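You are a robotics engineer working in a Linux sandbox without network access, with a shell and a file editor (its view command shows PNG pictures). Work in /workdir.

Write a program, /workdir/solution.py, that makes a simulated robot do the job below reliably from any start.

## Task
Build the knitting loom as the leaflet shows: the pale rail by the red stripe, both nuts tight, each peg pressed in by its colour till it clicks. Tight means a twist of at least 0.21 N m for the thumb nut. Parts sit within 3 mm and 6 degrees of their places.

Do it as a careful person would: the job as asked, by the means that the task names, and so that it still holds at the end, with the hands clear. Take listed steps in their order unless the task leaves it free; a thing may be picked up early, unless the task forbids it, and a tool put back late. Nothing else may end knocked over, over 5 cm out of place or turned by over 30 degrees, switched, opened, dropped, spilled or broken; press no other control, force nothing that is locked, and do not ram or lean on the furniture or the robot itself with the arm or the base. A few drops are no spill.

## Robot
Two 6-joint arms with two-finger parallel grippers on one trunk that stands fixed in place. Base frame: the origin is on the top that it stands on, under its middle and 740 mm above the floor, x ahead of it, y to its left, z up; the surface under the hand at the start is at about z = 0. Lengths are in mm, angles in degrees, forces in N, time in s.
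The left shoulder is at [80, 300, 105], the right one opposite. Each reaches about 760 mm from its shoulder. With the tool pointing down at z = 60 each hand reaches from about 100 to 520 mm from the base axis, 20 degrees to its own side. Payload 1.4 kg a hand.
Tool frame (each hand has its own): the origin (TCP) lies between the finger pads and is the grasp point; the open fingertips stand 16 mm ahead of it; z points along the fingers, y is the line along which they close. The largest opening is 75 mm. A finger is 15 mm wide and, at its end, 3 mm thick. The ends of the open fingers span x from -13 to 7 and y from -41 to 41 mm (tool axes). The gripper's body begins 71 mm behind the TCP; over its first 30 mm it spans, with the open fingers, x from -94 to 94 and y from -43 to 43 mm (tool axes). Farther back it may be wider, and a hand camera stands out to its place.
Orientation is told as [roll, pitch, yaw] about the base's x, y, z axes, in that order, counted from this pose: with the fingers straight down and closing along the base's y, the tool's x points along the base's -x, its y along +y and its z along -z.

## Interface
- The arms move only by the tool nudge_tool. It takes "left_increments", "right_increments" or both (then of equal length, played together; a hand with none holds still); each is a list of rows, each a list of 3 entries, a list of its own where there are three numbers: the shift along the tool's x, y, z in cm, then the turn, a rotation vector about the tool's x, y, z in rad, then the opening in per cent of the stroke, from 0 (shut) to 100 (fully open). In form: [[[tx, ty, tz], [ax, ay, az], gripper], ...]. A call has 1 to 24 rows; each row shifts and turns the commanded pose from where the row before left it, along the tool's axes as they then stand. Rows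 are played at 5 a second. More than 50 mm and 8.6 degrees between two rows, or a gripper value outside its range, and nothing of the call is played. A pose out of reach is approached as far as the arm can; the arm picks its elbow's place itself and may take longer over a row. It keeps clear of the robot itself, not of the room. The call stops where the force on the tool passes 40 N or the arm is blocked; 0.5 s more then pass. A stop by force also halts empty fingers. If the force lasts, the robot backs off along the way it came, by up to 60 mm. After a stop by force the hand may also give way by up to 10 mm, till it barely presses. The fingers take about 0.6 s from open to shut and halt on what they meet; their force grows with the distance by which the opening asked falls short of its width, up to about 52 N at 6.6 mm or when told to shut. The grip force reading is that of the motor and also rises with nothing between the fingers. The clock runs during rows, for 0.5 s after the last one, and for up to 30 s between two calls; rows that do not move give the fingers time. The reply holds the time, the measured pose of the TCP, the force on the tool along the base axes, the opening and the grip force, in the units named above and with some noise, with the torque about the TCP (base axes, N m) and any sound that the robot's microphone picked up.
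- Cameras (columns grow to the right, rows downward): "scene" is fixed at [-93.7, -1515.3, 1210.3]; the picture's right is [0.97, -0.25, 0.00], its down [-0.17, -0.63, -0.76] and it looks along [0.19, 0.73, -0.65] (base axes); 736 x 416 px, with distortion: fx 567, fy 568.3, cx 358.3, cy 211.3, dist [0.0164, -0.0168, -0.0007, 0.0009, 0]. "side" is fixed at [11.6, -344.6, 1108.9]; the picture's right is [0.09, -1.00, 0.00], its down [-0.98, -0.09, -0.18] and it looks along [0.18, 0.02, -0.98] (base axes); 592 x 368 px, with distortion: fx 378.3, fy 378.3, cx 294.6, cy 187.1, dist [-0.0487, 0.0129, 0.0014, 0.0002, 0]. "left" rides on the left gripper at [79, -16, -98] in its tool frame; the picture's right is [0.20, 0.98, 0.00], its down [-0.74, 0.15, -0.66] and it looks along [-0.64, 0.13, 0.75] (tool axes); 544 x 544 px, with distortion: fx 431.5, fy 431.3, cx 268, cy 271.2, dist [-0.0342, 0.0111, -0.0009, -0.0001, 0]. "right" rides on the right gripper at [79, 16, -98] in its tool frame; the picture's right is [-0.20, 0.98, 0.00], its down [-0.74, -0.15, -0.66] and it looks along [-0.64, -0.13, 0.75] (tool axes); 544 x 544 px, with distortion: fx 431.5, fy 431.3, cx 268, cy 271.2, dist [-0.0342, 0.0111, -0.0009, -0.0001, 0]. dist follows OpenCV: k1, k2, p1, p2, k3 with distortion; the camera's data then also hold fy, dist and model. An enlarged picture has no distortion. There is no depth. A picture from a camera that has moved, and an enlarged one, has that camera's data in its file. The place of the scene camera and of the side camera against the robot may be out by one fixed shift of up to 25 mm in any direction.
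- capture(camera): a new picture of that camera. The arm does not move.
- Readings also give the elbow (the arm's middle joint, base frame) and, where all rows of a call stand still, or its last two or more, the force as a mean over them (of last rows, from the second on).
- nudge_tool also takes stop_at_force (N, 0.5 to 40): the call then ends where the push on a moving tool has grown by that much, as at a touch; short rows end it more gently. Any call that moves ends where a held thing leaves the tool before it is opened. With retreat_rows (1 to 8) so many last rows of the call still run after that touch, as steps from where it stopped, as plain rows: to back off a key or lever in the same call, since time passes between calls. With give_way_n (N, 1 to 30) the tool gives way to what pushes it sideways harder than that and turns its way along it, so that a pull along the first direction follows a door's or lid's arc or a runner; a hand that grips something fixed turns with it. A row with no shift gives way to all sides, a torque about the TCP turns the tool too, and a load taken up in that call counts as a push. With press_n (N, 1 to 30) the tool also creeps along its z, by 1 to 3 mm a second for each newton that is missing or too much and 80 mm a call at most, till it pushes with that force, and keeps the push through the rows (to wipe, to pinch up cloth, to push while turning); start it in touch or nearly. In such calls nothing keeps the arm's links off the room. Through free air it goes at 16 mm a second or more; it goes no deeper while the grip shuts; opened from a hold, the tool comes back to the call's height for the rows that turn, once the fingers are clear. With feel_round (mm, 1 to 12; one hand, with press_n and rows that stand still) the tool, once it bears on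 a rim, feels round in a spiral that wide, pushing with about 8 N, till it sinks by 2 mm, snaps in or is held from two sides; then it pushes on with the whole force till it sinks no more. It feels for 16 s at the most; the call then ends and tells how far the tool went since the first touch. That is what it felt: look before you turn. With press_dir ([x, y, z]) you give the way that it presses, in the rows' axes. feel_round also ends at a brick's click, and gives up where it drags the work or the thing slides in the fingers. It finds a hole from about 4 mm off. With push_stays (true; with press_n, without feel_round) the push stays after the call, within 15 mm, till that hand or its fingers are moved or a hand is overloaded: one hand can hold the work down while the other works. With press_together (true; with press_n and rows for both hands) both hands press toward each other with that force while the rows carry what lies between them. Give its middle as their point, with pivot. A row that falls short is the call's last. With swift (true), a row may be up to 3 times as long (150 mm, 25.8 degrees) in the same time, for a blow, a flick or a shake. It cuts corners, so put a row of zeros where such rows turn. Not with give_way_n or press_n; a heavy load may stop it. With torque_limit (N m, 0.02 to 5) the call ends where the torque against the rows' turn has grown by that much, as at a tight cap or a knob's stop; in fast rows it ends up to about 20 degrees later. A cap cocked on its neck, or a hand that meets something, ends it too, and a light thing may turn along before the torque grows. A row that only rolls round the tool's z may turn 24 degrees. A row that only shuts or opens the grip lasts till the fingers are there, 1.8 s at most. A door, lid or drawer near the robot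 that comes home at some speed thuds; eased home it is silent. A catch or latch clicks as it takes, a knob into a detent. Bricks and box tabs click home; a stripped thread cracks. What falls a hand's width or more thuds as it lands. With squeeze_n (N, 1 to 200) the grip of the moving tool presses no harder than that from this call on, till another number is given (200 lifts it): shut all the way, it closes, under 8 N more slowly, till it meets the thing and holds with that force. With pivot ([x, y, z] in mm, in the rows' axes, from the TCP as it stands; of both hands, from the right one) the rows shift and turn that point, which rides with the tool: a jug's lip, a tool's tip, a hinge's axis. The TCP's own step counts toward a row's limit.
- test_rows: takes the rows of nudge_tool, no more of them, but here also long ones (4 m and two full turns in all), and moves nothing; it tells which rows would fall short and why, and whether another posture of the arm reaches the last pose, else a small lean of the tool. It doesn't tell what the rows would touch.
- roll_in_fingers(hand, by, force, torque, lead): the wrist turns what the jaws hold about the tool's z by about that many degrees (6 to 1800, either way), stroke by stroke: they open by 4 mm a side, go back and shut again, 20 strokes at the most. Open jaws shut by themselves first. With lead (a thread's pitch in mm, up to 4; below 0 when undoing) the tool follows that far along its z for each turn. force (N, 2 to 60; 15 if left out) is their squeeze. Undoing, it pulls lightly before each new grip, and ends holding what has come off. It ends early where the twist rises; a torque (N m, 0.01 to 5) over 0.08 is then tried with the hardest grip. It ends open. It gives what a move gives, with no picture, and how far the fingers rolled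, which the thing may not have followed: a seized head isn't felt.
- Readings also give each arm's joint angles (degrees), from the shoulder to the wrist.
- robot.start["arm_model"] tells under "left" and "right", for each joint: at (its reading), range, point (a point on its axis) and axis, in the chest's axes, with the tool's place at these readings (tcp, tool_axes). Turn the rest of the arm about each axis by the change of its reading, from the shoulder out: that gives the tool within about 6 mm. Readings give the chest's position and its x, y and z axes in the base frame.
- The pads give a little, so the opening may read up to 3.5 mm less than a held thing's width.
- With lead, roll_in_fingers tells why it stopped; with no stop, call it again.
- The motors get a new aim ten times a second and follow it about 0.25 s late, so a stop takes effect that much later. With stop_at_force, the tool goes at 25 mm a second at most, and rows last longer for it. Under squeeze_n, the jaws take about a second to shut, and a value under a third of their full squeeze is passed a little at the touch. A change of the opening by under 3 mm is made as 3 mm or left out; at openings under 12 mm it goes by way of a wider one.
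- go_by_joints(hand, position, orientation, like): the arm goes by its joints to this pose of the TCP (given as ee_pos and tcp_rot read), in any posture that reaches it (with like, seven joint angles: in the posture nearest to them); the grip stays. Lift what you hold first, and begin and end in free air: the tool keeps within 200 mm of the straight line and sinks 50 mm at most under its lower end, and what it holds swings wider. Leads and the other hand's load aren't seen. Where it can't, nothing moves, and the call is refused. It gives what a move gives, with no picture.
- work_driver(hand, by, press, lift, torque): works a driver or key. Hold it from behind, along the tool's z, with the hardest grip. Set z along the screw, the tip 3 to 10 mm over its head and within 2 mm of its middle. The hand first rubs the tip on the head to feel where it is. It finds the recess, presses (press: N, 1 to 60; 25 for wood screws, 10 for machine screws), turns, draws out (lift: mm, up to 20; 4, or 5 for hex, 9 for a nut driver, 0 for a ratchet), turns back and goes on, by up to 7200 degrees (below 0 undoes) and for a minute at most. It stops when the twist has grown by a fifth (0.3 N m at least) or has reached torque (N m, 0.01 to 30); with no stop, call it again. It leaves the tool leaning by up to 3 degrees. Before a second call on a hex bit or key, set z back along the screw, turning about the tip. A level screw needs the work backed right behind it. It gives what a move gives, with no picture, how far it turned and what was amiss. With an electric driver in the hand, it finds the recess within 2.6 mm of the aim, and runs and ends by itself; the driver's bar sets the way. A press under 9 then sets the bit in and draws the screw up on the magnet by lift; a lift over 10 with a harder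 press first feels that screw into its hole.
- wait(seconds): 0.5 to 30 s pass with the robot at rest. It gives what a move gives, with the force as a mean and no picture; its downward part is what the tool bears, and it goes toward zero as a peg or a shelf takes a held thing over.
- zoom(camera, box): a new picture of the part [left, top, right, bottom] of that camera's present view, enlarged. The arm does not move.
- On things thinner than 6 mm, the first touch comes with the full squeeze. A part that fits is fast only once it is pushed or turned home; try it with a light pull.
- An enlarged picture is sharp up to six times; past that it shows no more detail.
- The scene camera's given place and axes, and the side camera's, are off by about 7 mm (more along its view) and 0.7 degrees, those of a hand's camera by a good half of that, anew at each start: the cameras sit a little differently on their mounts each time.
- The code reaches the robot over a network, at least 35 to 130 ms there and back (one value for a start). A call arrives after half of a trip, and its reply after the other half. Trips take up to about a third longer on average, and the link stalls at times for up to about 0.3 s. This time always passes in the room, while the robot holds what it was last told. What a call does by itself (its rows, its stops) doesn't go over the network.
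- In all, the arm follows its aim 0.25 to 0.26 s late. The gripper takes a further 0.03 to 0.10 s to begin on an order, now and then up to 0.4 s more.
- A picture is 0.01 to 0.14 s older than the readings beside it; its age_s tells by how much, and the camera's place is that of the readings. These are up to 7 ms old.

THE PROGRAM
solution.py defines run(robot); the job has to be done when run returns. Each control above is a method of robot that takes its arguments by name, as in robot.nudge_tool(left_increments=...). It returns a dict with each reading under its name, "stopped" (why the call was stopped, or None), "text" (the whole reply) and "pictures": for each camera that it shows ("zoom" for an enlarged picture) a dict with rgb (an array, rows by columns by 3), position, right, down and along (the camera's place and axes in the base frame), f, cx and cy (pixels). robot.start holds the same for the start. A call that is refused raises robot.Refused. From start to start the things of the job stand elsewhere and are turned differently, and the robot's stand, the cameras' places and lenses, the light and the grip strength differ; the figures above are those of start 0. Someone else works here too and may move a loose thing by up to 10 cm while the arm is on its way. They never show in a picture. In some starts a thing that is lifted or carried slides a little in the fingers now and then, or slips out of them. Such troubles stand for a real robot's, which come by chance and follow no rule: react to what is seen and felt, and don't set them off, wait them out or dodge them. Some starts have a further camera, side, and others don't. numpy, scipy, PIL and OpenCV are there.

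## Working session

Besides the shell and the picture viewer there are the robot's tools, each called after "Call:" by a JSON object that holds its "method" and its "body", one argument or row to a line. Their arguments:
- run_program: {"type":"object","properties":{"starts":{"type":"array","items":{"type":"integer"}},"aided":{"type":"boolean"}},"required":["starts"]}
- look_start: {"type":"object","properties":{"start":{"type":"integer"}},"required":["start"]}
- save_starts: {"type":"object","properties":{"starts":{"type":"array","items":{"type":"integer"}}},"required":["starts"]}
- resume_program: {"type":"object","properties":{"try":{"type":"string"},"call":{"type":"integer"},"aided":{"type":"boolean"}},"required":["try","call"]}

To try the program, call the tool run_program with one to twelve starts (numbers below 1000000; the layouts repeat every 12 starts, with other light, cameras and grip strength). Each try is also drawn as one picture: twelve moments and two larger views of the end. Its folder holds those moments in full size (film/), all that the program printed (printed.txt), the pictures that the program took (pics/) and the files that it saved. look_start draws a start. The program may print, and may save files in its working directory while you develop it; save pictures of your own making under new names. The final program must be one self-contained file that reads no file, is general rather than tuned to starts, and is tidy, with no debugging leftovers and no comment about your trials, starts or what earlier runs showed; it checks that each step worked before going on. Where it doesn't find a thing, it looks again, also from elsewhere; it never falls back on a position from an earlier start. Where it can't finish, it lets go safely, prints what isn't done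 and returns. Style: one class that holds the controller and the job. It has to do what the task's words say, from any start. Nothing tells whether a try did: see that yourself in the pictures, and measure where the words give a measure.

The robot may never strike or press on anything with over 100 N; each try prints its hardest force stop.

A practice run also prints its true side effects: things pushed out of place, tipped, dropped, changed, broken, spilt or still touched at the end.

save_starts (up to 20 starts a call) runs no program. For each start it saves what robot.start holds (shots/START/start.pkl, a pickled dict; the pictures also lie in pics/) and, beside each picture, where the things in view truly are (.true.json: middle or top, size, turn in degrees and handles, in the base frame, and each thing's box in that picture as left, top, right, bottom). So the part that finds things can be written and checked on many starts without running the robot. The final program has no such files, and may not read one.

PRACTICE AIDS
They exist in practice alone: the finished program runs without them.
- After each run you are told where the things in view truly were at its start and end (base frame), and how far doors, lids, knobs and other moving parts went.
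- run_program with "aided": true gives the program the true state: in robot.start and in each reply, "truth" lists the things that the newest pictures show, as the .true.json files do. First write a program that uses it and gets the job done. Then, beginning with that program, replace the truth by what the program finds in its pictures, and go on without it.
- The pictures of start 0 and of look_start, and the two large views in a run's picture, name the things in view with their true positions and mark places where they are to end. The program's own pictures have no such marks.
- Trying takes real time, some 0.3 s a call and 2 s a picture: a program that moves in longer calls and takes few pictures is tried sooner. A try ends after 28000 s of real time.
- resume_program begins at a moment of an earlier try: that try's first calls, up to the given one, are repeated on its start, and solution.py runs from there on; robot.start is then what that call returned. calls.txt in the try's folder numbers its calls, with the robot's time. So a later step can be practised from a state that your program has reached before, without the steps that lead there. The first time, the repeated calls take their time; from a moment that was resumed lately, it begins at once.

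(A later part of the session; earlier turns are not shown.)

```bash
cd /workdir && sed -n 335,500p src/a_geo.py; sed -n 1,140p src/b_vis.py
```

```text
        directions = unit(ways)
        for piece in item.shape:
            offset = piece.middle - start
            near = np.flatnonzero(offset @ offset - (directions @ offset) ** 2 < piece.radius ** 2)
            if not len(near):
                continue
            rate = ways[near] @ piece.planes[:, :3].T + 1e-12
            reach = -(piece.planes[:, :3] @ start + piece.planes[:, 3]) / rate
            enter = np.where(rate < 0, reach, 0).max(1)
            hit = (enter < np.where(rate > 0, reach, np.inf).min(1)) & (enter < depth[near])
            depth[near[hit]], stuff[near[hit]], owner[near[hit]] = enter[hit], piece.stuff, number
    return depth, stuff, owner


def bears(supports, item, floor):
    """Whether there is a floor of this height under a thing's middle, or under the lower end of a leaning peg."""
    along = item.pose[:3, 2 if item.kind in PEGS else 0]
    shifts = (-16, 0, 16) if abs(along[2]) < 0.1 else np.array([18, 26, 34]) * -np.sign(along[2])
    spots = [np.r_[(middle_of(item) + shift * along)[:2], 200] for shift in shifts]
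    return not floor or abs(max(200 - first_hits(spot, -EZ[None], supports)[0][0] for spot in spots) - floor) < 1


def fixtures_of(start):
    """The robot's own parts that stand on the table: its mast, both feet and the resting left hand."""
    feet = [start["arm_model"][side]["point"][0][:2] for side in ("left", "right")]
    x, y, z = start["left_ee_pos"]
    pieces = [lathe([(0, 48), (30, 48)], "robot"), lathe([(0, 36), (400, 36)], "robot"),
              lathe([(z - 20, 45), (z + 60, 115), (z + 280, 115)], "robot", x, y)]
    for x, y in feet:
        pieces += [lathe([(0, 55), (145, 55)], "robot", x, y), box((x - 37, x + 37), (y - 100, y + 100), (0, 8), "robot")]
    return thing("robot", np.eye(4), pieces)


def skin_of(shape, spacing):
    """Points along all edges of a shape's pieces, at about this spacing."""
    points = []
    for piece in shape:
        for a, b in {tuple(sorted(pair)) for face in ConvexHull(piece.points).simplices for pair in combinations(face, 2)}:
            points.append(np.linspace(piece.points[a], piece.points[b], 2 + int(norm(piece.points[a] - piece.points[b]) / spacing)))
    points = np.vstack(points)
    return points[np.unique(np.rint(points / (0.6 * spacing)), axis=0, return_index=True)[1]]


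@cache
def hand_skin(opening):
    """Points on the fingers, the gripper's body and its camera, in the tool frame."""
    fingers = hand_shape(opening)
    body = [box((70, 105), (-8, 42), (-135, -88), "robot"), box((0, 70), (-20, 30), (-135, -100), "robot"),
            lathe([(-200, 35), (-88, 35)], "robot", -44, sides=12)]
    return np.vstack([skin_of(fingers[0:4:2], 3), skin_of([fingers[1], *fingers[3:], *body], 10)])


@cache
def thing_skin(kind):
    return skin_of(SHAPES[kind], 6)


def clearance(points, things, enough=30.0):
    """The least gap between these points and the things, counted up to enough."""
    for item in things:
        local = place(inverse(item.pose), points)
        for piece in item.shape:
            if piece.stuff not in ("hole", "bore"):
                near = local[(abs(local - piece.middle) < piece.half + max(enough, 0)).all(1)]
                if len(near):
                    enough = min(enough, (near @ piece.planes[:, :3].T + piece.planes[:, 3]).max(1).min())
    return enough


def overlap(one, other):
    return distance(one, other) < 9 or clearance(place(one.pose, thing_skin(one.kind)), [other], 0) < -4.5


# ---------------------------------------------------------------- the grips and the steps

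GRIP_DEPTH = 9.5  # how far ahead of the TCP the fingertips hold a part
LEANS = (0, 15, -15, 28, -28, 42, -42)
PRESS_LEAN = 8  # degrees; leaning so, the soft wrist doesn't dodge sideways under a push
PRESS_LIMIT = 31  # N
NUT_GRIP, NUT_OPENING, PITCH = 12, 42, 1.25
TIGHT = 0.32  # N m, half as much again as the job asks for


def grips_at(spot, width, headings, leans=LEANS, direct=(), cost=0.0, twists=((0, 0),)):
    """Grips on one spot of a part; with a direct lean, it can be built in without being put down first.

    The fingers may be skew, so that they turn the part as they shut, or canted to one side.
    """
    return [Record(spot=np.array(spot), width=width, opening=STROKE, heading=heading, lean=lean, skew=skew, cant=cant,
                   direct=lean in direct, cost=cost + abs(lean - leans[0]) / 30 + abs(skew) / 6 + abs(cant) / 3)
            for heading, lean, (skew, cant) in product(headings, leans, twists)]


def grips_for(item):
    """The ways to take a part. A tipped nut is taken so that the hand can then lean far the other way."""
    roll, around = roll_of(item.pose), range(0, 360, 20)
    if lies(item):
        twists = (0, 0), (18, 0), (-18, 0), (0, 12), (0, -12)
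        yield from grips_at(EZ * PEG_HEAD, 16, [0], direct=LEANS[::2], twists=twists)
        yield from grips_at(EZ * PEG_HEAD, 16, [180], twists=twists)
        for along in (34, 20):
            yield from grips_at(EZ * along, 12.5, (0, 180), twists=twists)
        for aside, heading in ((0, 90), (0, 270), (3.5, 90), (-3.5, 270)):
            yield from grips_at((0, aside, PEG_LENGTH / 2), PEG_LENGTH, [heading], cost=1 + abs(aside) / 3)
    elif item.kind in PEGS:
        yield from grips_at(EZ * PEG_HEAD, 16, around, [PRESS_LEAN + lean for lean in LEANS], [PRESS_LEAN])
    elif item.kind in SLABS:
        high, width = EZ * HEIGHT[item.kind] / 2 + 7 * item.pose[2, :3], (HEIGHT if roll == 90 else WIDTH)[item.kind]
        for along in (0, -15, 15):
            if not roll:
                yield from grips_at((along, 0, 9.5), width, (0, 180), direct=[0], cost=abs(along) / 15)
            yield from grips_at(high + along * EX, width, (0, 180), cost=abs(along) / 15)
    elif not roll:
        yield from grips_at(EZ * NUT_GRIP, WIDTH["nut"], around, direct=[0])
    elif roll == 90:
        for way in (1, -1):
            yield from grips_at(EZ * 10, WIDTH["nut"], [90 * way], (28 * way, 15 * way, 0))
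    else:
        yield from grips_at(EZ * 7, WIDTH["nut"], around, (-35, 42))


def hand_on(item, grip, back=0):
    """The hand's pose for a grip, drawn back along its fingers."""
    round_part = item.kind not in SLABS and roll_of(item.pose) != 90
    heading = heading_of(item.pose[:3, 2]) if lies(item) else 0 if round_part else heading_of(item.pose[:3, 0])
    axes = facing(heading + grip.heading + grip.skew, grip.lean) @ turn_about(EX, grip.cant)
    rise = abs(grip.lean) / 25 + abs(grip.cant) / 6
    return pose(axes, place(item.pose, grip.spot) + EZ * rise - axes[:, 2] * (GRIP_DEPTH + back))


def alike(one, other):
    """Whether two grips would probably fail for the same reason."""
    return (abs(one.lean - other.lean) < 20 and abs(wrapped(one.heading - other.heading)) < 50
            and norm(np.subtract(one.spot, other.spot)) < 5)


def leaflet():
    """The steps in their order: which part goes where on what, and how far above that it first meets it."""
    def step(name, kind, on, seat, height, entry, headings=range(0, 360, 20)):
        return Record(name=name, kind=kind, on=on, seat=seat, height=height, entry=entry, headings=headings)

    rail_top = BLOCK_TOP + HEIGHT["pale"]
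    bar_top, ends = rail_top + HEIGHT["bar"], (("left", -PIN_X), ("right", PIN_X))
    for rail, y in zip(RAILS, (-PIN_Y, PIN_Y)):
        yield step(f"{rail} rail", rail, "stand", (0, y), BLOCK_TOP, PIN_TOP - BLOCK_TOP, (0, 180))
    for end, x in ends:
        yield step(f"{end} clamp bar", "bar", "stand", (x, 0), rail_top, STUD_TOP - rail_top, (90, 270))
    for end, x in ends:
        yield step(f"{end} thumb nut", "nut", "stand", (x, 0), bar_top, STUD_TOP - bar_top)
    for rail, colours in (("dark", ("teal", "orange")), ("pale", ("orange", "teal"))):
        for number, x in enumerate(PEG_PLACES):
            yield step(f"peg {number + 1} of the {rail} rail", colours[number % 2], rail, (x, 0),
                       HEIGHT[rail] - PEG_SPIGOT, PEG_SPIGOT)


def goal_of(step, parent, heading):
    """Where a step's part is to sit on its parent, turned to this heading."""
    return Record(parent=parent, local=level((*step.seat, step.height), heading))


def finished_loom(stand):
    """The parts as they will sit on the stand in the end."""
    parts = {"stand": stand}
    for step in leaflet():
        parts[step.kind] = thing(step.kind, parts[step.on].pose @ goal_of(step, stand, step.headings[0]).local)
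        yield parts[step.kind]
# ---------------------------------------------------------------- pictures

SWELL = 0.3  # pixels
ON_TABLE, LAID = spread(30, 0.1, 0.05, 20), spread(4, 0.1, 0.05, 6)
IN_HOLE, LEANING = spread(0.5, 0.3, 2, 0), spread(5, 4, 8, 8)
# The ranges of hue, saturation, chroma and vividness.
COLOURS = {"red": ((-12, 10), (0.22, 2), (0.2, 2), (0, 2)),
           "orange": ((10, 29), (0.3, 2), (0.1, 2), (0.88, 2)),
           "dark": ((11, 30), (0.18, 2), (0.02, 0.32), (0, 0.92)),
           "pale": ((29, 85), (0.15, 0.6), (0.08, 2), (0, 2)),
           "brass": ((28, 62), (0.42, 2), (0.08, 2), (0, 2)),
           "teal": ((135, 200), (0.16, 2), (0.05, 2), (0, 2))}


def grey_of(rgb):
    """The colour cast of a picture, from its pixels of bare table."""
    pixels = cv2.blur(rgb[:200], (3, 3)).reshape(-1, 3)[::7].astype(float)
    top = pixels.max(1)
    pixels = pixels[(np.ptp(pixels, axis=1) < 0.27 * top) & (top > 60) & (top < 235)]
    return np.median(pixels / pixels.mean(1, keepdims=True), axis=0) if len(pixels) > 100 else np.ones(3)


def developed(picture, grey):
    """A picture without lens distortion and colour cast."""
    f, centre, rgb = picture["f"], np.array([picture["cx"], picture["cy"]]), picture["rgb"]
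    ideal = np.array([[f, 0, centre[0]], [0, f, centre[1]], [0, 0, 1]])
    lens = ideal.copy()
    lens[1, 1] = picture.get("fy", f)
    maps = cv2.initUndistortRectifyMap(lens, np.array(picture.get("dist", np.zeros(5)), float), None, ideal,
                                       rgb.shape[1::-1], cv2.CV_32FC1)
    smooth = cv2.GaussianBlur((rgb / (255 * grey)).astype(np.float32), (0, 0), 0.6)
    return Record(rgb=cv2.remap(smooth, *maps, cv2.INTER_CUBIC, borderMode=cv2.BORDER_REPLICATE), f=f, centre=centre)


def likeness(colours, stuff):
    """How much each colour of a two-dimensional array looks like this stuff, from 0 to 1."""
    hue, saturation, value = cv2.split(cv2.cvtColor(np.maximum(colours, 1e-3), cv2.COLOR_RGB2HSV))
    result = 1.0
    measures = wrapped(hue - 90) + 90, saturation, saturation * value, saturation + 0.6 * value
    for measure, (low, high), soft in zip(measures, COLOURS[stuff], (6, 0.1, 0.06, 0.1)):
        result = np.minimum(result, np.clip(0.5 + np.minimum(measure - low, high - measure) / soft, 0, 1))
    return result


def project(view, points):
    local = place(inverse(view.camera), points)
    return view.centre + view.f * local[..., :2] / np.maximum(local[..., 2:], 1)


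def rays_through(view, pixels):
    return np.c_[(pixels - view.centre) / view.f, np.ones(len(pixels))] @ view.camera[:3, :3].T


def at_height(view, pixels, height):
    """Where the rays through these pixels meet a level plane."""
    eye, rays = view.camera[:3, 3], rays_through(view, pixels)
    return eye + rays * ((height - eye[2]) / np.minimum(rays[:, 2:], -1e-3))


def in_picture(view, pixels, margin=4):
    return ((pixels > margin) & (pixels < np.array(view.rgb.shape[1::-1]) - 1 - margin)).all(-1)


def colours_at(view, pixels):
    return cv2.remap(view.rgb, pixels.astype(np.float32), None, cv2.INTER_LINEAR, borderMode=cv2.BORDER_REPLICATE)


def rim_of(view, corners, spacing):
    """Evenly spaced points on the outline of a convex piece, and their outward normals in the picture."""
    pixels = project(view, corners)
    ring = cv2.convexHull(pixels.astype(np.float32), returnPoints=False)[:, 0]
    ring = np.r_[ring, ring[0]]
    sides = np.diff(pixels[ring], axis=0)
    run = np.r_[0, np.cumsum(norm(sides, axis=1) + 1e-9)]
    count = int(np.clip(run[-1] / spacing, 10, 600))
    steps = np.interp((np.arange(count) + 0.5) / count * run[-1], run, np.arange(len(run)))
    side, part = steps.astype(int), steps[:, None] % 1
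    return corners[ring[side]] * (1 - part) + corners[ring[side + 1]] * part, unit(sides[side][:, ::-1] * (1, -1))


def outline(view, item, others):
    """The points of a thing's outline that should show in a view, with their normals and stuff."""
    points, normals, stuff = [np.zeros((0, 3))], [np.zeros((0, 2))], []
    for piece in item.shape:
        corners = place(item.pose, piece.points)
        ahead = place(inverse(view.camera), corners)[:, 2]
        if piece.traced and ahead.min() < 30 < ahead.max() and len(corners) == 8:
            cuts = [corners[a] + (corners[b] - corners[a]) * (30 - ahead[a]) / (ahead[b] - ahead[a])
                    for a, b in product(np.flatnonzero(ahead < 30), np.flatnonzero(ahead > 30))]
            corners = np.vstack([corners[ahead > 30], cuts])
        elif not piece.traced or ahead.min() < 5:
            continue
        if piece.stuff in ("hole", "bore") and abs(unit(corners[0] - view.camera[:3, 3]) @ item.pose[:3, 2]) < 0.3:
            continue
        rim, outward = rim_of(view, corners, 2.5 if piece.radius < 40 else 6)
        points.append(rim)
        normals.append(outward)
        stuff += [piece.stuff] * len(rim)
    points, normals, stuff = np.vstack(points), np.vstack(normals), np.array(stuff, object)
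    keep = in_picture(view, project(view, points))
    points, normals, stuff = points[keep], normals[keep], stuff[keep]
    pixels, depth = project(view, points), place(inverse(view.camera), points)[:, 2]
    rays = rays_through(view, np.vstack([pixels - 1.2 * normals, pixels + 2.5 * normals]))
    far, met, owner = (np.split(a, 2) for a in first_hits(view.camera[:3, 3], rays, [item, *others]))
    keep = ((owner[0] == 0) & (met[0] == stuff) & (met[1] != stuff) & (far[0] > depth - 8)
            & (far[1] > depth - np.where(owner[1] == 0, 6, 3)))
    return points[keep], normals[keep], stuff[keep]


def edge_strength(view, pixels, normals, stuff, reach):
    """Along each normal, in half pixels: the colour change, and how much it looks like this stuff's edge."""
    offsets = np.arange(-reach - 2.5, reach + 2.6, 0.5)
    colours = colours_at(view, pixels[:, None] + offsets[:, None] * normals[:, None])
    tones = np.sqrt(np.maximum(colours, 0))
    change = norm(tones[:, 6:-4] - tones[:, 4:-6], axis=2)
    brighter = (tones[:, 8:-2] - tones[:, 2:-8]).mean(2)
    gate = np.ones_like(change)
    for name in set(stuff):
        rows = stuff == name
        if name in COLOURS:
            like = likeness(colours[rows], name)
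            inside = like[:, 1:-9]
            if name in ("brass", "pale"):
                inside = np.maximum(inside, (colours[rows, 1:-9, 1] > 0.85) & (brighter[rows] < 0))
            elif name == "orange":
                inside = np.maximum(inside, 0.6 * likeness(colours[rows, 1:-9], "dark"))
            elif name == "teal":
                inside = np.maximum(inside, 0.6 * cv2.dilate(inside, np.ones((1, 8)), anchor=(7, 0)))
            gate[rows] = inside * (1 - 0.9 * like[:, 10:])
        elif name not in ("steel", "bore"):
            gate[rows] = (brighter[rows] < 0) == (name == "white")
    return offsets[5:-5], change, gate * change ** 2 / (change ** 2 + 0.035 ** 2)


def edge_rates(view, points, normals, origin):
    """How far each outline point moves along its normal, in pixels, for a twist about origin."""
    local = place(inverse(view.camera), points)
    rate = np.c_[normals, -(normals * local[:, :2]).sum(1) / local[:, 2]] * view.f / local[:, 2:]
    rate = rate @ view.camera[:3, :3].T
    return np.c_[rate, np.cross(points - origin, rate)]
```

```bash
cd /workdir && cat src/d_mov.py src/e_plan.py
```

```text
    def picture(self, close=None):
        """A new picture of the hand's camera; with close, enlarged round that point."""
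        if close is None:
            return developed(self.robot.capture(camera="right")["pictures"]["right"], self.grey)
        self.lens.camera = self.camera.pose
        middle = np.clip(project(self.lens, close), 110, np.array(self.lens.size) - 110).astype(int)
        reply = self.robot.zoom(camera="right", box=np.r_[middle - 110, middle + 110].tolist())
        return developed(reply["pictures"]["zoom"], self.grey)

    def look(self, kinds=(), close=None):
        view = self.picture(close)
        self.study(view, kinds)
        self.record(view)  # DEV
        return view

    def survey(self):
        """Looks all round; learns the arm's errors, where the kit lies and where other things stand."""
        views = []
        for joints in VIEWS:
            self.travel(self.hand_at(joints))
            views.append(self.picture())
            views[-1].reply = self.reply
        self.track(views[-1], self.hand)
        for kinds, view in product((["stand"], ["holder", *RAILS, "bar", "nut"], PEGS), views):
            self.read(view.reply)
            view.fits = []  # DEV
            self.study(view, kinds)
        cells = []
        for view in views:
            self.read(view.reply)
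            self.record(view)  # DEV
            cells.append(bare_table_in(view, [self.fixtures, *self.besides()]))
        shown, bare = np.any(cells, axis=0)
        self.clutter = clutter_gaps(shown & ~bare, self.things)
        note('survey', {k: len(self.all_of(k)) for k in COUNT})  # DEV

    def search(self, kind, found, near):
        """Looks for things of a kind, first round this place and then everywhere, until found() holds.

        After a search in vain, the next one looks from other places.
        """
        def off_centre(joints):
            camera = self.hand_at(joints) @ self.camera.local
            return norm(near - camera[:3, 3]) / 600 - unit(near - camera[:3, 3]) @ unit(camera[:3, :3] @ (0, -0.2, 1)) * 3

        fanned = VIEWS * (1 - 0.12 * (self.searches % 4), 1, 1, 1, 1, 1)
        for joints in sorted(fanned, key=off_centre):
            self.travel(self.hand_at(joints))
            self.look([kind])
            if found():
                return True
        self.searches += 1
        return False

    # ------------------------------------------------------------ moving

    def hand_at(self, joints):
        """Where the hand truly is when the joints read like this."""
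        true = joints + (self.flaws * self.causes(joints)).sum(0)
        return self.foot.pose @ posture(self.arm, true).tool @ self.hand.local

    def joints_for(self, hand, near=None, margin=4):
        """The joint readings that truly put the hand at this pose, or None if it is out of reach."""
        joints = true = joints_at(self.arm, inverse(self.foot.pose) @ hand @ inverse(self.hand.local), near)
        if true is None:
            return None
        for _ in range(2):
            joints = true - (self.flaws * self.causes(joints)).sum(0)
        low, high = self.arm.limits
        return joints if (joints > low + margin).all() and (joints < high - margin).all() else None

    def reach(self, hand, near=None):
        joints = self.joints_for(hand, near, 0)
        if joints is None:
            raise RuntimeError("a pose is out of reach")
        return joints

    def command_for(self, joints):
        return posture(self.arm, np.clip(joints + self.lead, *self.arm.limits)).tool

    def rows_for(self, path):
        commands = [self.sent, *map(self.command_for, path)]
        steps = [inverse(before) @ after for before, after in zip(commands, commands[1:])]
        return [[(step[:3, 3] / 10).tolist(), turn_vector(step[:3, :3]).tolist(), 100 * self.opening / STROKE]
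                for step in steps]

    def play(self, path, **options):
        """Sends the arm through these joint angles, five a second."""
        for first in range(0, len(path), 24):
            part = path[first:first + 24]
            self.read(self.robot.nudge_tool(right_increments=self.rows_for(part), **options))
            self.aim, self.sent = part[-1], self.command_for(part[-1])
            self.heard += self.reply["text"]
            if self.reply["stopped"] or "out of reach" in self.reply["text"]:
                self.aim, self.sent = self.joints, tool_of(self.reply)
                raise RuntimeError(self.reply["stopped"] or "the arm fell short of a pose")

    def hindrance(self, hands, opening=None):
        """The risk that the robot's own body keeps the arm from these poses; it is asked with the fingers so open."""
        if opening and not self.held and not -4 < self.opening - opening < 20:
            self.set_fingers(opening)
        for margin, risk in ((8, 0), (3, DETOUR)):
            beside = [shifted(hand, margin * way) for hand in hands[:2] for way in (EX, EY, -EX, -EY)]
            goals = [self.joints_for(hand, margin=0) for hand in beside + hands]
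            if all(goal is not None for goal in goals):
                ends = [np.r_[np.clip(joints[0], -70, 70), AFIELD] for joints in (self.aim, goals[0])]
                rows = self.rows_for([*np.linspace(*ends, 4), self.raised(goals[0], 130), *goals])
                if "robot's body" not in self.robot.test_rows(right_increments=rows)["text"]:
                    return risk
        return np.inf

    def between(self, start, end, pace=1.0):
        """Even steps from one posture to another, short enough for a row each."""
        tools = [posture(self.arm, joints).tool for joints in np.linspace(start, end, 5)]
        twists = np.array([twist_between(*pair) for pair in zip(tools, tools[1:])])
        rows = 4 * max(norm(twists[:, :3], axis=1).max() / 40, norm(twists[:, 3:], axis=1).max() / 0.135) / pace
        return list(np.linspace(start, end, 1 + int(np.ceil(rows)))[1:])

    def raised(self, joints, height):
        """The posture with the hand lifted to this height; it tips outward only where the wrist is at its end."""
        lifted, state = joints.copy(), posture(self.arm, joints)
        goal = state.points[3] + EZ * max(height - state.tool[2, 3], 0)
        for _ in range(6):
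            rates = np.radians(np.cross(state.axes[1:3], state.points[3] - state.points[1:3]).T)
            lifted[1:3] += np.clip(np.linalg.lstsq(rates, goal - state.points[3], rcond=0.1)[0], -15, 15)
            state = posture(self.arm, lifted)
        lifted[3] = min(joints[1:4].sum() - lifted[1:3].sum(), max(joints[3], 86))
        return lifted

    def room(self, hand, opening, others, carried=None):
        """The gaps that the hand at this pose, with the points that it carries, keeps from these things and clutter."""
        points = hand_skin(round(opening)) if carried is None else np.vstack([hand_skin(round(opening)), carried])
        points = place(hand, points)
        cells = np.clip((points - TABLE[0, 0])[:, :2] / CELL, 0, np.array(self.clutter.shape) - 1).astype(int)
        return np.array([clearance(points, others, min(30, 8 + points[:, 2].min())),
                         np.maximum(self.clutter[tuple(cells.T)], points[:, 2] - CLUTTER_TOP).min()])

    def carried(self):
        return place(self.held.local, thing_skin(self.held.kind)) if self.held else None

    def travel(self, hand):
        """Takes the hand to a pose in free air by the lowest way that has room."""
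        goal, carried, opening = self.reach(hand), self.carried(), max(self.opening, self.width)

        def room(joints):
            return self.room(self.hand_at(joints), opening, self.obstacles(), carried)

        needed, ways = np.minimum(18, np.minimum(room(self.aim), room(goal)) - 2), []
        for height in range(40, 221, 10 if self.held else 20):
            start, end = self.raised(self.aim, height), self.raised(goal, height)
            least = np.min([needed, *map(room, self.between(start, end, 0.5))], axis=0)
            ways.append(((needed - least) @ (1, 0.1) + height / 100, start, end))
            if (least >= needed).all():
                break
        _, start, end = min(ways, key=lambda way: way[0])
        pace = 0.6 if self.held else 1
        path = [self.aim, *self.between(self.aim, start, 0.7 * pace), *self.between(start, end, pace),
                *self.between(end, goal, 0.7 * pace)]
        self.lead = np.zeros(6)
        self.play([*path[1:-1], (path[-2:][0] + 3 * goal) / 4, goal, goal])
        self.sent = self.command_for((goal + self.joints) / 2)

    def line(self, hand, speed=60):
        """Moves the hand straight to a pose, at this many mm a second."""
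        start, path = self.hand_at(self.aim), [self.aim]
        twist = twist_between(start, hand)
        rows = 1 + int(max(5 * norm(twist[:3]) / speed, norm(twist[3:]) / 0.12))
        for row in range(rows):
            path.append(self.reach(twisted(start, twist * (row + 1) / rows), path[-1]))
        self.lead = np.clip(self.lead + 3 * (path[-1] - path[0]) * DRAG, -DRAG, DRAG)
        self.play(path[1:])

    def settle(self, hand, point=(0, 0, 0), tolerance=0.7):
        """Shakes the friction out of the joints until this point of the tool is where the pose puts it."""
        self.lead = np.zeros(6)
        for trust in (1, 0.6, 0.5, 0.4, 0.4, 0.4):
            goal = self.reach(hand, self.aim)
            self.play(self.between(self.aim, goal, 0.5)[:-1] + [goal + STICTION * swing for swing in WIGGLE])
            self.sent = self.command_for(goal + trust * (self.joints - goal))
            if norm((place(self.hand.pose, point) - place(hand, point)) * (1, 1, 0.6)) < tolerance:
                break

    def relax(self):
        """Takes the command back to where the arm is, so that it presses on nothing."""
        self.lead = np.zeros(6)
        self.play(self.between(self.aim, self.joints, 0.5))

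    def set_fingers(self, opening, squeeze=200):
        self.opening = opening
        self.play([self.aim] * 2, squeeze_n=squeeze)

    def creep(self, hand):
        """A short straight move, after which the command makes up for what the moving joints missed."""
        before = self.aim
        self.line(hand, 20)
        moving = np.clip(abs(self.aim - before) / 0.5, 0, 1)
        self.sent = self.command_for(self.aim + 0.7 * moving * (self.joints - self.aim))
    # ------------------------------------------------------------ choosing how

    def strain(self, hands, roll=0):
        """How awkward the worst of these poses is: by the wrist's roll and by a stretched elbow."""
        worst, joints = 0, None
        for hand in hands:
            joints = self.joints_for(hand, joints)
            if joints is None or joints[2] < 33:
                return np.inf
            worst = max(worst, ((joints[5] - roll) / 100) ** 2 + max(50 - joints[2], 0) / 6)
        return worst

    def risk(self, item, grip, others):
        """How risky a grip is among these things; it also settles how far the fingers open for it."""
        strain = self.strain([hand_on(item, grip, back) for back in (0, HOVER)])
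        if strain == np.inf:
            return strain
        choices = []
        for play in (7, 5, 3.5, 2.5):
            rooms = [self.room(hand_on(item, grip, back), grip.width + 2 * play, others) for back in (0, 8, 20)]
            choices.append((min(play, np.min(rooms, axis=0)[0]), play))
            if choices[-1][0] > play - 1:
                break
        gap, play = max(choices, key=lambda choice: choice[0] + choice[1] / 5)
        grip.opening = grip.width + 2 * play
        gap = min(gap, self.room(hand_on(item, grip, HOVER), STROKE, others)[0] - 4,
                  *(self.room(hand_on(item, grip), grip.width + rest, others)[0] for rest in (0, play)))
        if gap < -1:
            return np.inf
        return grip.cost + strain + 0.5 * max(5.5 - gap, 0) ** 2 + max(20 - rooms[0][1], 0) / 5

    def best_grip(self, items, others, direct=False):
        """The least risky way to take one of these parts from among the other things."""
        options = [(DETOUR * (not grip.direct) + min(item.missed, 3) + lies(item)
                    + 3 * sum(alike(grip, failed) for failed in item.tried), item, grip)
                   for item in items for grip in grips_for(item) if grip.direct or not direct]
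        best = Record(risk=np.inf, item=None, grip=None)
        for extra, item, grip in sorted(options, key=lambda option: option[0] + option[2].cost):
            if extra + grip.cost < best.risk - 0.1:
                risk = extra + self.risk(item, grip, [other for other in others if other is not item])
                if risk < best.risk:
                    risk += self.hindrance([hand_on(item, grip, back) for back in (HOVER, -3)], grip.opening)
                if risk < best.risk:
                    best = Record(risk=risk, item=item, grip=grip)
        return best

    def best_pick(self, kind):
        """What to take next and how: a part of this kind, unless another has to be laid aside first.

        That is one which the growing loom would hem in, or one which hems in the part that is needed.
        """
        stand, others = self.all_of("stand")[0], self.obstacles()
        small = [item for item in self.loose("bar", "nut", *PEGS) if not item.seat and len(item.tried) < 3]
        for item in small:
            if clearance(middle_of(item)[None], [stand], 90) < 90:
                later = self.best_grip([item], [*others, *finished_loom(stand)])
                now = self.best_grip([item], others) if later.risk > HARD else later
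                if now.risk < later.risk - DETOUR:
                    return now
        wanted = self.best_grip(self.loose(kind), others)
        for item in small if wanted.risk > HARD else []:
            if item.kind != kind and any(distance(item, part) < 90 for part in self.loose(kind)):
                aside = self.best_grip([item], others)
                if aside.risk + self.best_grip(self.loose(kind), self.obstacles(item)).risk < wanted.risk:
                    return aside
        return wanted

    def best_seating(self, step, parent):
        """Which way round the held part goes to its place."""
        def risk(goal):
            hands = [self.hand_over(goal, height) for height in (0, step.entry + 25)]
            gap = self.room(hands[0], self.width + 12, self.obstacles())[0]
            return self.strain(hands, -70 * (step.kind == "nut")) + max(6 - gap, 0) / 2

        return min((goal_of(step, parent, heading) for heading in step.headings), key=risk)

    def laying_poses(self):
        """The hand's poses that set its part down at the origin: as it is, or so that a tipped one rolls on."""
        def lowest(hand, points):
            return place(hand, points)[:, 2].min()

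        item, carried, fingers, hands = self.held, self.carried(), hand_skin(round(self.width)), [self.hand.pose]
        if tipped(item):
            axis = self.hand.pose[:3, 1] if item.kind == "nut" else item.pose[:3, 0]
            hands = [pose(turn_about(axis, angle)) @ self.hand.pose for angle in range(-90, 91, 2)]
            hands = [hand for hand in hands if hand[2, 2] < -0.46 and lowest(hand, fingers) > lowest(hand, carried) + 1]
            best = max((hand @ item.local)[2, 2] for hand in hands)
            hands = [hand for hand in (hands[0], hands[-1]) if (hand @ item.local)[2, 2] > best - 0.1]
        return [shifted(hand, -np.r_[middle_of(thing(item.kind, hand @ item.local))[:2],
                                     min(lowest(hand, carried), lowest(hand, fingers) - 1)]) for hand in hands]

    def best_resting_place(self):
        """The hand's pose that lays the held part on free table, where it is easy to take again."""
        item, carried, poses = self.held, self.carried(), self.laying_poses()
        fine = 3 if item.kind in RAILS else 1
        spots = [place(level((*self.arm.points[0, :2], 0), bearing), EX * reach)
                 for bearing in range(-80, 81, 8) for reach in range(210, 421, 30 // fine)]
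        others = self.obstacles()
        if item.kind not in RAILS:
            others += [part for stand in self.all_of("stand") for part in finished_loom(stand)]
        best = Record(risk=np.inf, hand=None)
        for spot in sorted(spots, key=lambda spot: norm(spot - middle_of(item))):
            way = norm(spot - middle_of(item)) / 100
            if way + 1.5 > best.risk or clearance(spot[None] + 5 * EZ, others, 50) < 35:
                continue
            for heading, centred in product(range(0, 360, 20 // fine), poses):
                hand = level(spot, heading) @ centred
                if clearance(place(hand, carried[::fine]), others) < 18:
                    continue
                hands = [hand @ pose(at=-HOVER * EZ), hand]
                risk = way + self.strain(hands)
                if risk < best.risk:
                    rooms = np.min([self.room(hand, self.width + play, others, carried) for play in (0, 14)], axis=0)
                    risk += np.maximum((8, 20) - rooms, 0).sum()
                if risk < min(best.risk, HARD):
                    laid = thing(item.kind, resting(item.kind, hand @ item.local))
                    risk += self.best_grip([laid], others, not tipped(laid)).risk - lies(laid) - DETOUR * tipped(laid)
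                    if risk < best.risk and not self.hindrance(hands):
                        best = Record(risk=risk, hand=hand)
        if best.hand is None:
            raise RuntimeError("there is no free place on the table")
        note('place risk', best.risk)  # DEV
        return best.hand

    def swivel_way(self, lane):
        """The hand's poses that hook the held peg's tip under a rail and lift its head till it hangs."""
        stand, head = self.all_of("stand")[0], place(self.held.local, EZ * PEG_HEAD)
        lowest = 12 - PEG_HEAD * self.held.local[2, 2]
        return [stand.pose @ lane @ pose(facing(90, lean), (0, PIN_Y + 13 + away, max(height, lowest))) @ pose(at=-head)
                for away, height, lean in SWIVEL]

    def best_lane(self):
        """Where along the rails, and on which side, the held peg is stood up."""
        def risk(lane):
            way, others = self.swivel_way(lane), self.obstacles()
            gaps = np.min([self.room(hand, self.width, others, self.carried()) for hand in way[:2]]
                          + [self.room(hand, self.width, others) for hand in way[2:-3]], axis=0)
            return (self.strain(way) + np.maximum((9, 20) - gaps, 0) @ (1, 0.1)
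                    + max(2 - self.room(way[-2], self.width, others)[0], 0) + norm((way[0] - self.hand.pose)[:3, 3]) / 300)

        for lane in sorted((level((x, 0, 0), side) for x in range(-80, 81, 20) for side in (0, 180)), key=risk):
            if not self.hindrance(self.swivel_way(lane)):
                return lane
        raise RuntimeError("there is no room to stand a peg up")
```

```bash
cd /workdir && cat src/f_job.py
```

```text
    # ------------------------------------------------------------ handling parts

    def confirm(self, item, close):
        """Makes sure that a part still lies where it did; if it doesn't, finds it and calls for a new plan."""
        before = place(item.pose, np.outer((0, 50), EZ if item.kind not in SLABS else EX))
        self.look()
        seen = item.seen
        if close or not seen:
            self.look(close=middle_of(item))
        if not (item.seen or seen):
            item.missed, item.tried = item.missed + 1, item.tried[:-1]
            if item.parent is not self.table and item.parent.seen:
                self.tie(item, self.table, item.pose, ON_TABLE)
            self.line(shifted(self.hand.pose, 20 * EZ))
            self.find(item)
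            raise RuntimeError(f"a {item.kind} part was not where it had been")
        if abs(place(item.pose, np.outer((0, 50), EZ if item.kind not in SLABS else EX)) - before).max() > 7:
            item.tried = []
            raise RuntimeError(f"a {item.kind} part has moved")

    def find(self, item):
        if not self.search(item.kind, lambda: item.seen, middle_of(item)):
            self.forget(item)

    def check_hold(self, close=None):
        """Looks how the held part sits in the fingers."""
        for doubt in (spread(0.2, 0.2, 0.4, 0.2), spread(3, 3, 5, 2), spread(7, 5, 14, 4)):
            self.loosen(self.held, lever(self.held.pose[:3, 3] - place(self.hand.pose, EZ * GRIP_DEPTH)) @ doubt)
            self.look(close=close)
            if self.held.seen:
                return
        raise RuntimeError("the held part doesn't show in the fingers")

    def slant(self):
        """By how many degrees the held part's top is tipped forward from the line of the fingers."""
        return heading_of(-self.held.local[[2, 0], 2])

    def well_held(self):
        """Whether the held part can be built in from the way that it sits in the fingers."""
        item, spot = self.held, EZ * (PEG_HEAD if self.held.kind in PEGS else NUT_GRIP)
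        off_pads = norm(place(item.local, spot) - EZ * GRIP_DEPTH)
        if item.kind in PEGS:
            return -10 < self.slant() < 98 and off_pads < 6
        return item.local[2, 2] < -0.99 and (item.kind in SLABS or off_pads < 3.5)

    def grasp(self, choice):
        item, grip = choice.item, choice.grip
        if item is None:
            raise RuntimeError("the fingers can't get at a part")
        note('pick', item.kind, middle_of(item), choice.risk, grip)  # DEV
        item.tried.append(grip)
        self.opening = grip.opening if self.hindrance([hand_on(item, grip, HOVER)], STROKE) else STROKE
        self.travel(hand_on(item, grip, HOVER))
        self.confirm(item, close=True)
        self.set_fingers(grip.opening)
        above = 28 if item.kind in RAILS else 22
        self.line(hand_on(item, grip, above))
        self.settle(hand_on(item, grip, above), tolerance=1.2)
        self.confirm(item, close=False)
        self.creep(hand_on(item, grip, above - 6))
        free = self.push
        self.creep(hand_on(item, grip, 4))
        if self.push < free + 8:
            self.line(hand_on(item, grip), 20)
        note('at grip', twist_between(hand_on(item, grip), self.hand.pose) * DEG, self.reply['right_force'])  # DEV
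        if self.push > free + 8 and (self.hand.pose - hand_on(item, grip))[2, 3] > 3:
            raise RuntimeError(f"the fingers met something beside a {item.kind} part")
        self.set_fingers(0)
        if abs(self.width - grip.width + 0.8) > 3:
            raise RuntimeError(f"the fingers missed a {item.kind} part")
        self.held, self.mishaps, item.tried = item, 0, []
        spot = place(item.pose, grip.spot)
        self.tie(item, self.hand, level(spot, grip.skew) @ shifted(item.pose, -spot), spread(1.5, 0.7, 2, 3))

    def pick(self, choice):
        self.grasp(choice)
        self.line(self.hand_at(self.aim) @ pose(at=-30 * EZ))
        self.check_hold()
        note('held', self.width, place(choice.item.local, choice.grip.spot), choice.item.local[:3, 2])  # DEV

    def let_go(self, parent, frame, doubt, seat=None):
        """Opens the fingers; the part that they held now rests on parent."""
        item = self.held
        self.set_fingers(min(self.width + 12, STROKE))
        self.held = None
        self.tie(item, parent, frame, doubt, seat)

    def withdraw(self):
        self.line(self.hand_at(self.aim) @ pose(at=-32 * EZ))
        self.look()

    def put_down(self):
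        hand, item = self.best_resting_place(), self.held
        note('put down', hand[:3, 3])  # DEV
        self.travel(shifted(hand, 25 * EZ))
        self.line(shifted(hand, 8 * EZ))
        self.creep(shifted(hand, 4 * EZ))
        self.creep(hand)
        self.let_go(self.table, resting(item.kind, item.pose), LAID)
        self.withdraw()

    def stand_peg_up(self):
        """Swivels the held peg between the fingertips from lying to hanging, against the edge of a rail."""
        lane, peg = self.best_lane(), self.held
        self.travel(self.swivel_way(lane)[0])
        self.check_hold()
        way, head = self.swivel_way(lane), place(peg.local, EZ * PEG_HEAD)
        note('swivel', lane[:3, 3], head, peg.local[:3, 2])  # DEV
        self.line(way[1])
        self.set_fingers(0, 8)
        for hand in way[2:]:
            self.line(hand, 40)
            note(' sw', twist_between(hand, self.hand.pose) * DEG, self.width, self.reply['right_force'])  # DEV
        self.set_fingers(0)
        self.tie(peg, self.hand, pose(at=place(self.hand.pose, head) - EZ * PEG_HEAD),
                 lever(-EZ * PEG_HEAD) @ spread(1.5, 1, 5, 0))
        self.check_hold()
        note('swivelled', self.width, place(peg.local, EZ * PEG_HEAD), peg.local[:3, 2])  # DEV

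    def hand_over(self, goal, height):
        """The hand's pose that holds its part this far above the goal."""
        return shifted(goal.parent.pose @ goal.local, EZ * height) @ inverse(self.held.local)

    def height_over(self, goal):
        return (self.held.pose - goal.parent.pose @ goal.local)[2, 3]

    def thread_on(self, step, goal):
        """Lowers the held part from close above its pins or its hole, and tells whether they took."""
        self.check_hold(close=self.held.pose[:3, 3])
        self.settle(self.hand_over(goal, step.entry + 7), self.held.local[:3, 3], 0.9)
        for above in (4, 1.2):
            self.creep(self.hand_over(goal, step.entry + above))
        free = self.push
        for depth in (2.2, 4.5):
            if self.push < free + 5:
                self.line(self.hand_over(goal, step.entry - depth), 15)
                note('in', step.kind, self.off(goal), self.push - free)  # DEV
        return self.height_over(goal) < step.entry - 2 - 0.7 * (step.kind == "nut")

    def clicked(self):
        return self.heard.rfind("snap") > self.heard.rfind("pop")

    def press_home(self, goal):
        """Pushes the held peg down, with its head kept over the hole, till it clicks."""
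        aside = np.zeros(3)
        for height in np.arange(self.height_over(goal) - 2, -16, -1.5):
            astray = place(self.held.pose - goal.parent.pose @ goal.local, EZ * PEG_HEAD) * (1, 1, 0)
            aside -= np.clip(0.7 * astray, -2, 2)
            self.line(shifted(self.hand_over(goal, height), aside), 20)
            note('  press', height, self.off(goal), aside @ self.hand.pose[:3, :3], self.push)  # DEV
            if self.clicked() or self.push > PRESS_LIMIT:
                break

    def seat(self, step, parent):
        """Sets the held part on its pins, on its stud or into its hole; further tries spiral outward."""
        item, goal = self.held, self.best_seating(step, parent)
        self.travel(self.hand_over(goal, step.entry + 22))
        self.confirm(self.all_of("stand")[0], close=False)
        if not item.seen:
            self.check_hold()
        centred = goal.local
        for attempt in range(12):
            goal.local = shifted(centred, turn_about(EZ, 137.5 * attempt)[0] * 0.55 * np.sqrt(max(attempt - 1, 0)))
            note('attempt', attempt, (goal.parent.pose @ (goal.local - centred))[:3, 3] @ self.hand.pose[:3, :2])  # DEV
            self.line(self.hand_over(goal, step.entry + 8), 40)
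            self.settle(self.hand_over(goal, step.entry + 8), item.local[:3, 3], 2)
            self.check_hold()
            if not self.well_held():
                raise RuntimeError(f"the {step.name} has slid in the fingers")
            if self.thread_on(step, goal):
                break
        else:
            raise RuntimeError(f"the {step.name} doesn't go into its place")
        if step.kind == "nut":
            try:
                self.turn_nut(item, self.roll_at(item), SWEEP, 1)
            finally:
                self.leave(step, goal)
        else:
            self.push_down(step, goal)

    def leave(self, step, goal):
        seat = pose(goal.local[:3, :3], (*step.seat, step.height + max(self.height_over(goal), 0)))
        self.let_go(goal.parent, goal.parent.pose @ seat, spread(0.4, 1.2, 0.5 + (step.kind in PEGS), 0.3), step.seat)

    def push_down(self, step, goal):
        """Pushes the held part all the way into its place, lets go and checks that it is home."""
        item, self.heard = self.held, ""
        with suppress(RuntimeError):
            if step.kind in PEGS:
                self.press_home(goal)
            else:
                self.line(self.hand_over(goal, -1.5), 25)
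                note('down', self.off(goal), self.push)  # DEV
        self.relax()
        if not self.clicked() and self.height_over(goal) > 2:
            self.check_hold()
        if self.height_over(goal) > (step.entry - 3 if step.kind in PEGS else 4):
            raise RuntimeError(f"the {step.name} has missed its place")
        self.leave(step, goal)
        self.withdraw()
        item.fast = self.clicked() if step.kind in PEGS else self.sits(item, step)
        note('left', step.kind, item.fast, item.seen, twist_between(goal.local, item.local) * DEG)  # DEV

    def sits(self, item, step):
        """Whether the last view showed the part upright in its place."""
        return bool(item.seen) and norm(item.local[:3, 3] - (*step.seat, step.height)) < 2.5 and item.local[2, 2] > 0.997

    def push_again(self, item, step):
        """Takes a new grip on a part that is in its place but not home."""
        goal = goal_of(step, item.parent, heading_of(item.local[:3, 0]))
        self.grasp(self.best_grip([item], self.obstacles(), direct=True))
        self.push_down(step, goal)
        item.fast = item.fast or self.sits(item, step)

    # ------------------------------------------------------------ nuts

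    def roll_at(self, nut):
        """How far the hand is turned clockwise from facing away from the arm's foot."""
        return wrapped(heading_of(nut.pose[:3, 3] - self.arm.points[0]) - heading_of(-self.hand_at(self.aim)[:3, 0]))

    def hand_round(self, nut, roll, sunk=0.0):
        bearing = heading_of(nut.pose[:3, 3] - self.arm.points[0])
        return pose(facing(bearing - roll), nut.pose[:3, 3] + EZ * (NUT_GRIP + GRIP_DEPTH - sunk))

    def turn_nut(self, nut, start, end, push=0):
        """Turns the hand about the stud and gives the twist that the wrist then reports."""
        path = [self.aim]
        for roll in np.linspace(start, end, 2 + int(abs(end - start) / 20))[1:]:
            path.append(self.reach(self.hand_round(nut, roll, push + PITCH * (roll + SWEEP) / 360), path[-1]))
        self.lead = np.zeros(6)
        self.play(path[1:] + path[-1:], swift=True)
        return self.reply["right_torque"][2]

    def straddle(self, nut):
        """Brings the open fingers down on both sides of a nut on its stud."""
        self.opening = NUT_OPENING
        self.travel(self.hand_round(nut, 0, -35))
        self.confirm(nut.parent, close=False)
        self.settle(self.hand_round(nut, 0, -20), tolerance=1.2)
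        self.line(self.hand_round(nut, 0), 30)

    def tighten(self, nut, step):
        """Runs the nut down in quick strokes, then turns it on by feel until it is tight."""
        if norm(self.hand.pose[:3, 3] - self.hand_round(nut, 0)[:3, 3]) > 12:
            self.straddle(nut)
        idle, twists = [], [0, 0]
        for _ in range(24):
            self.turn_nut(nut, self.roll_at(nut), -SWEEP)
            self.look(close=middle_of(nut))
            gap = nut.local[2, 3] - step.height
            note('nut', nut.seen, nut.local[:3, 3], twist_between(self.hand_round(nut, -SWEEP), self.hand.pose) * DEG)  # DEV
            quick = gap > PITCH and nut.seen and max(twists) < 0.12
            if norm(self.hand.pose[:3, 3] - self.hand_round(nut, -SWEEP)[:3, 3]) > 2 or not quick:
                self.settle(self.hand_round(nut, -SWEEP), tolerance=1.2)
            self.set_fingers(0, 20 if quick else 200)
            if self.width < 20:
                self.lose(nut)
                raise RuntimeError(f"the {step.name} has come off its stud")
            if quick:
                idle.append(self.turn_nut(nut, -SWEEP, SWEEP))
            else:
                nut.fast = self.feel_tight(nut, min(np.median(idle or [0.1]), 0.2), twists) and abs(gap) < 3
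            self.set_fingers(NUT_OPENING)
            sunk = shifted(nut.pose, -EZ * np.clip(gap, 0, PITCH * SWEEP / 180))
            self.tie(nut, nut.parent, sunk, spread(0.2, 0.5, 0.3, 0), nut.seat)
            if nut.fast:
                break
        self.withdraw()

    def feel_tight(self, nut, idle, twists):
        """One slow stroke, in steps that shrink as the twists grow. Tells whether the nut got tight."""
        roll, first = -SWEEP, len(twists)
        while roll < SWEEP:
            stride = np.clip(50 * (TIGHT - twists[-1]), 1.5, 15 if max(twists[:first]) < 0.1 else 5)
            twists.append(self.turn_nut(nut, roll, min(roll + stride, SWEEP)) - idle)
            roll += stride
            if min(twists[-2:]) > TIGHT or sum(twist > 0.85 * TIGHT for twist in twists[first:]) > 7:
                break
        note('twists', idle, np.array(twists[first:]))  # DEV
        self.turn_nut(nut, self.roll_at(nut), self.roll_at(nut) - 2.5)
        return np.mean(twists[-3:]) > 0.85 * TIGHT

    # ------------------------------------------------------------ the job

    def parent_of(self, step):
        if not self.all_of(step.on) and not self.search(step.on, lambda: self.all_of(step.on), self.hand.pose[:3, 3]):
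            raise RuntimeError(f"the {step.on} is nowhere to be seen")
        return self.all_of(step.on)[0]

    def part_in(self, step):
        """The part that sits in this step's place, if any."""
        return next((item for item in self.all_of(step.kind)
                     if item.seat == step.seat and item.parent.kind == step.on), None)

    def loose(self, *kinds):
        return [item for item in self.all_of(*kinds) if item.parent.kind in ("table", "holder")]

    def advance(self, step):
        """Does the next thing that this step needs."""
        parent, item = self.parent_of(step), self.part_in(step)
        if self.held and (self.held.kind != step.kind or self.mishaps > 2 or not self.well_held()):
            self.put_down()
        elif self.held and self.slant() > 22:
            self.stand_peg_up()
        elif self.held:
            self.seat(step, parent)
        elif item and step.kind == "nut":
            self.tighten(item, step)
        elif item:
            self.push_again(item, step)
        elif self.loose(step.kind):
            self.pick(self.best_pick(step.kind))
        elif not self.search(step.kind, lambda: self.loose(step.kind), parent.pose[:3, 3]):
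            raise RuntimeError(f"the {step.name} is nowhere to be seen")

    def lose(self, item):
        """The part has fallen, and should lie somewhere below where it was."""
        self.tie(item, self.table, resting(item.kind, item.pose), ON_TABLE)
        item.missed = 1

    def recover(self):
        """Gets the hand clear after something went wrong, and looks for what it may have lost."""
        self.play([self.aim] * 3)
        lost = self.held if self.width < 8 else None
        self.mishaps += 1
        if lost:
            self.held = None
            self.lose(lost)
        if not self.held:
            self.set_fingers(self.opening or min(self.width + 12, STROKE))
        self.play(self.between(self.aim, self.raised(self.aim, min(self.hand.pose[2, 3] + 35, 150)), 0.3))
        if lost:
            self.opening = STROKE
            self.find(lost)

    def done(self, step):
        return bool(self.part_in(step) and self.part_in(step).fast)

    def persist(self, action, achieved, tries=24):
        """Repeats an action until its aim is achieved, and recovers from whatever goes wrong on the way."""
        troubled = False
        for _ in range(tries):
            if achieved() and not troubled:
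                break
            note('=='); self.snap()  # DEV
            try:
                (self.recover if troubled else action)()
                troubled = False
            except (RuntimeError, self.robot.Refused) as trouble:
                note('TROUBLE', trouble)  # DEV
                troubled, self.trouble = True, trouble
        return achieved()

    def retire(self):
        """Lays down what the hand still holds and takes it clear of the work."""
        if self.held:
            self.put_down()
        self.travel(self.hand_at(HOME))

    def build(self):
        self.persist(self.survey, lambda: self.things, 4)
        for step in leaflet():
            note('STEP', step.name)  # DEV
            if not self.persist(lambda: self.advance(step), lambda: self.done(step)):
                break
        self.persist(self.retire, lambda: not self.held and norm(self.joints - HOME) < 10, 8)
        undone = [step.name for step in leaflet() if not self.done(step)]
        print(f"Not done: {', '.join(undone)}. The last trouble: {self.trouble}." if undone else "The loom is built.")


def run(robot):
    LoomBuilder(robot).build()
```

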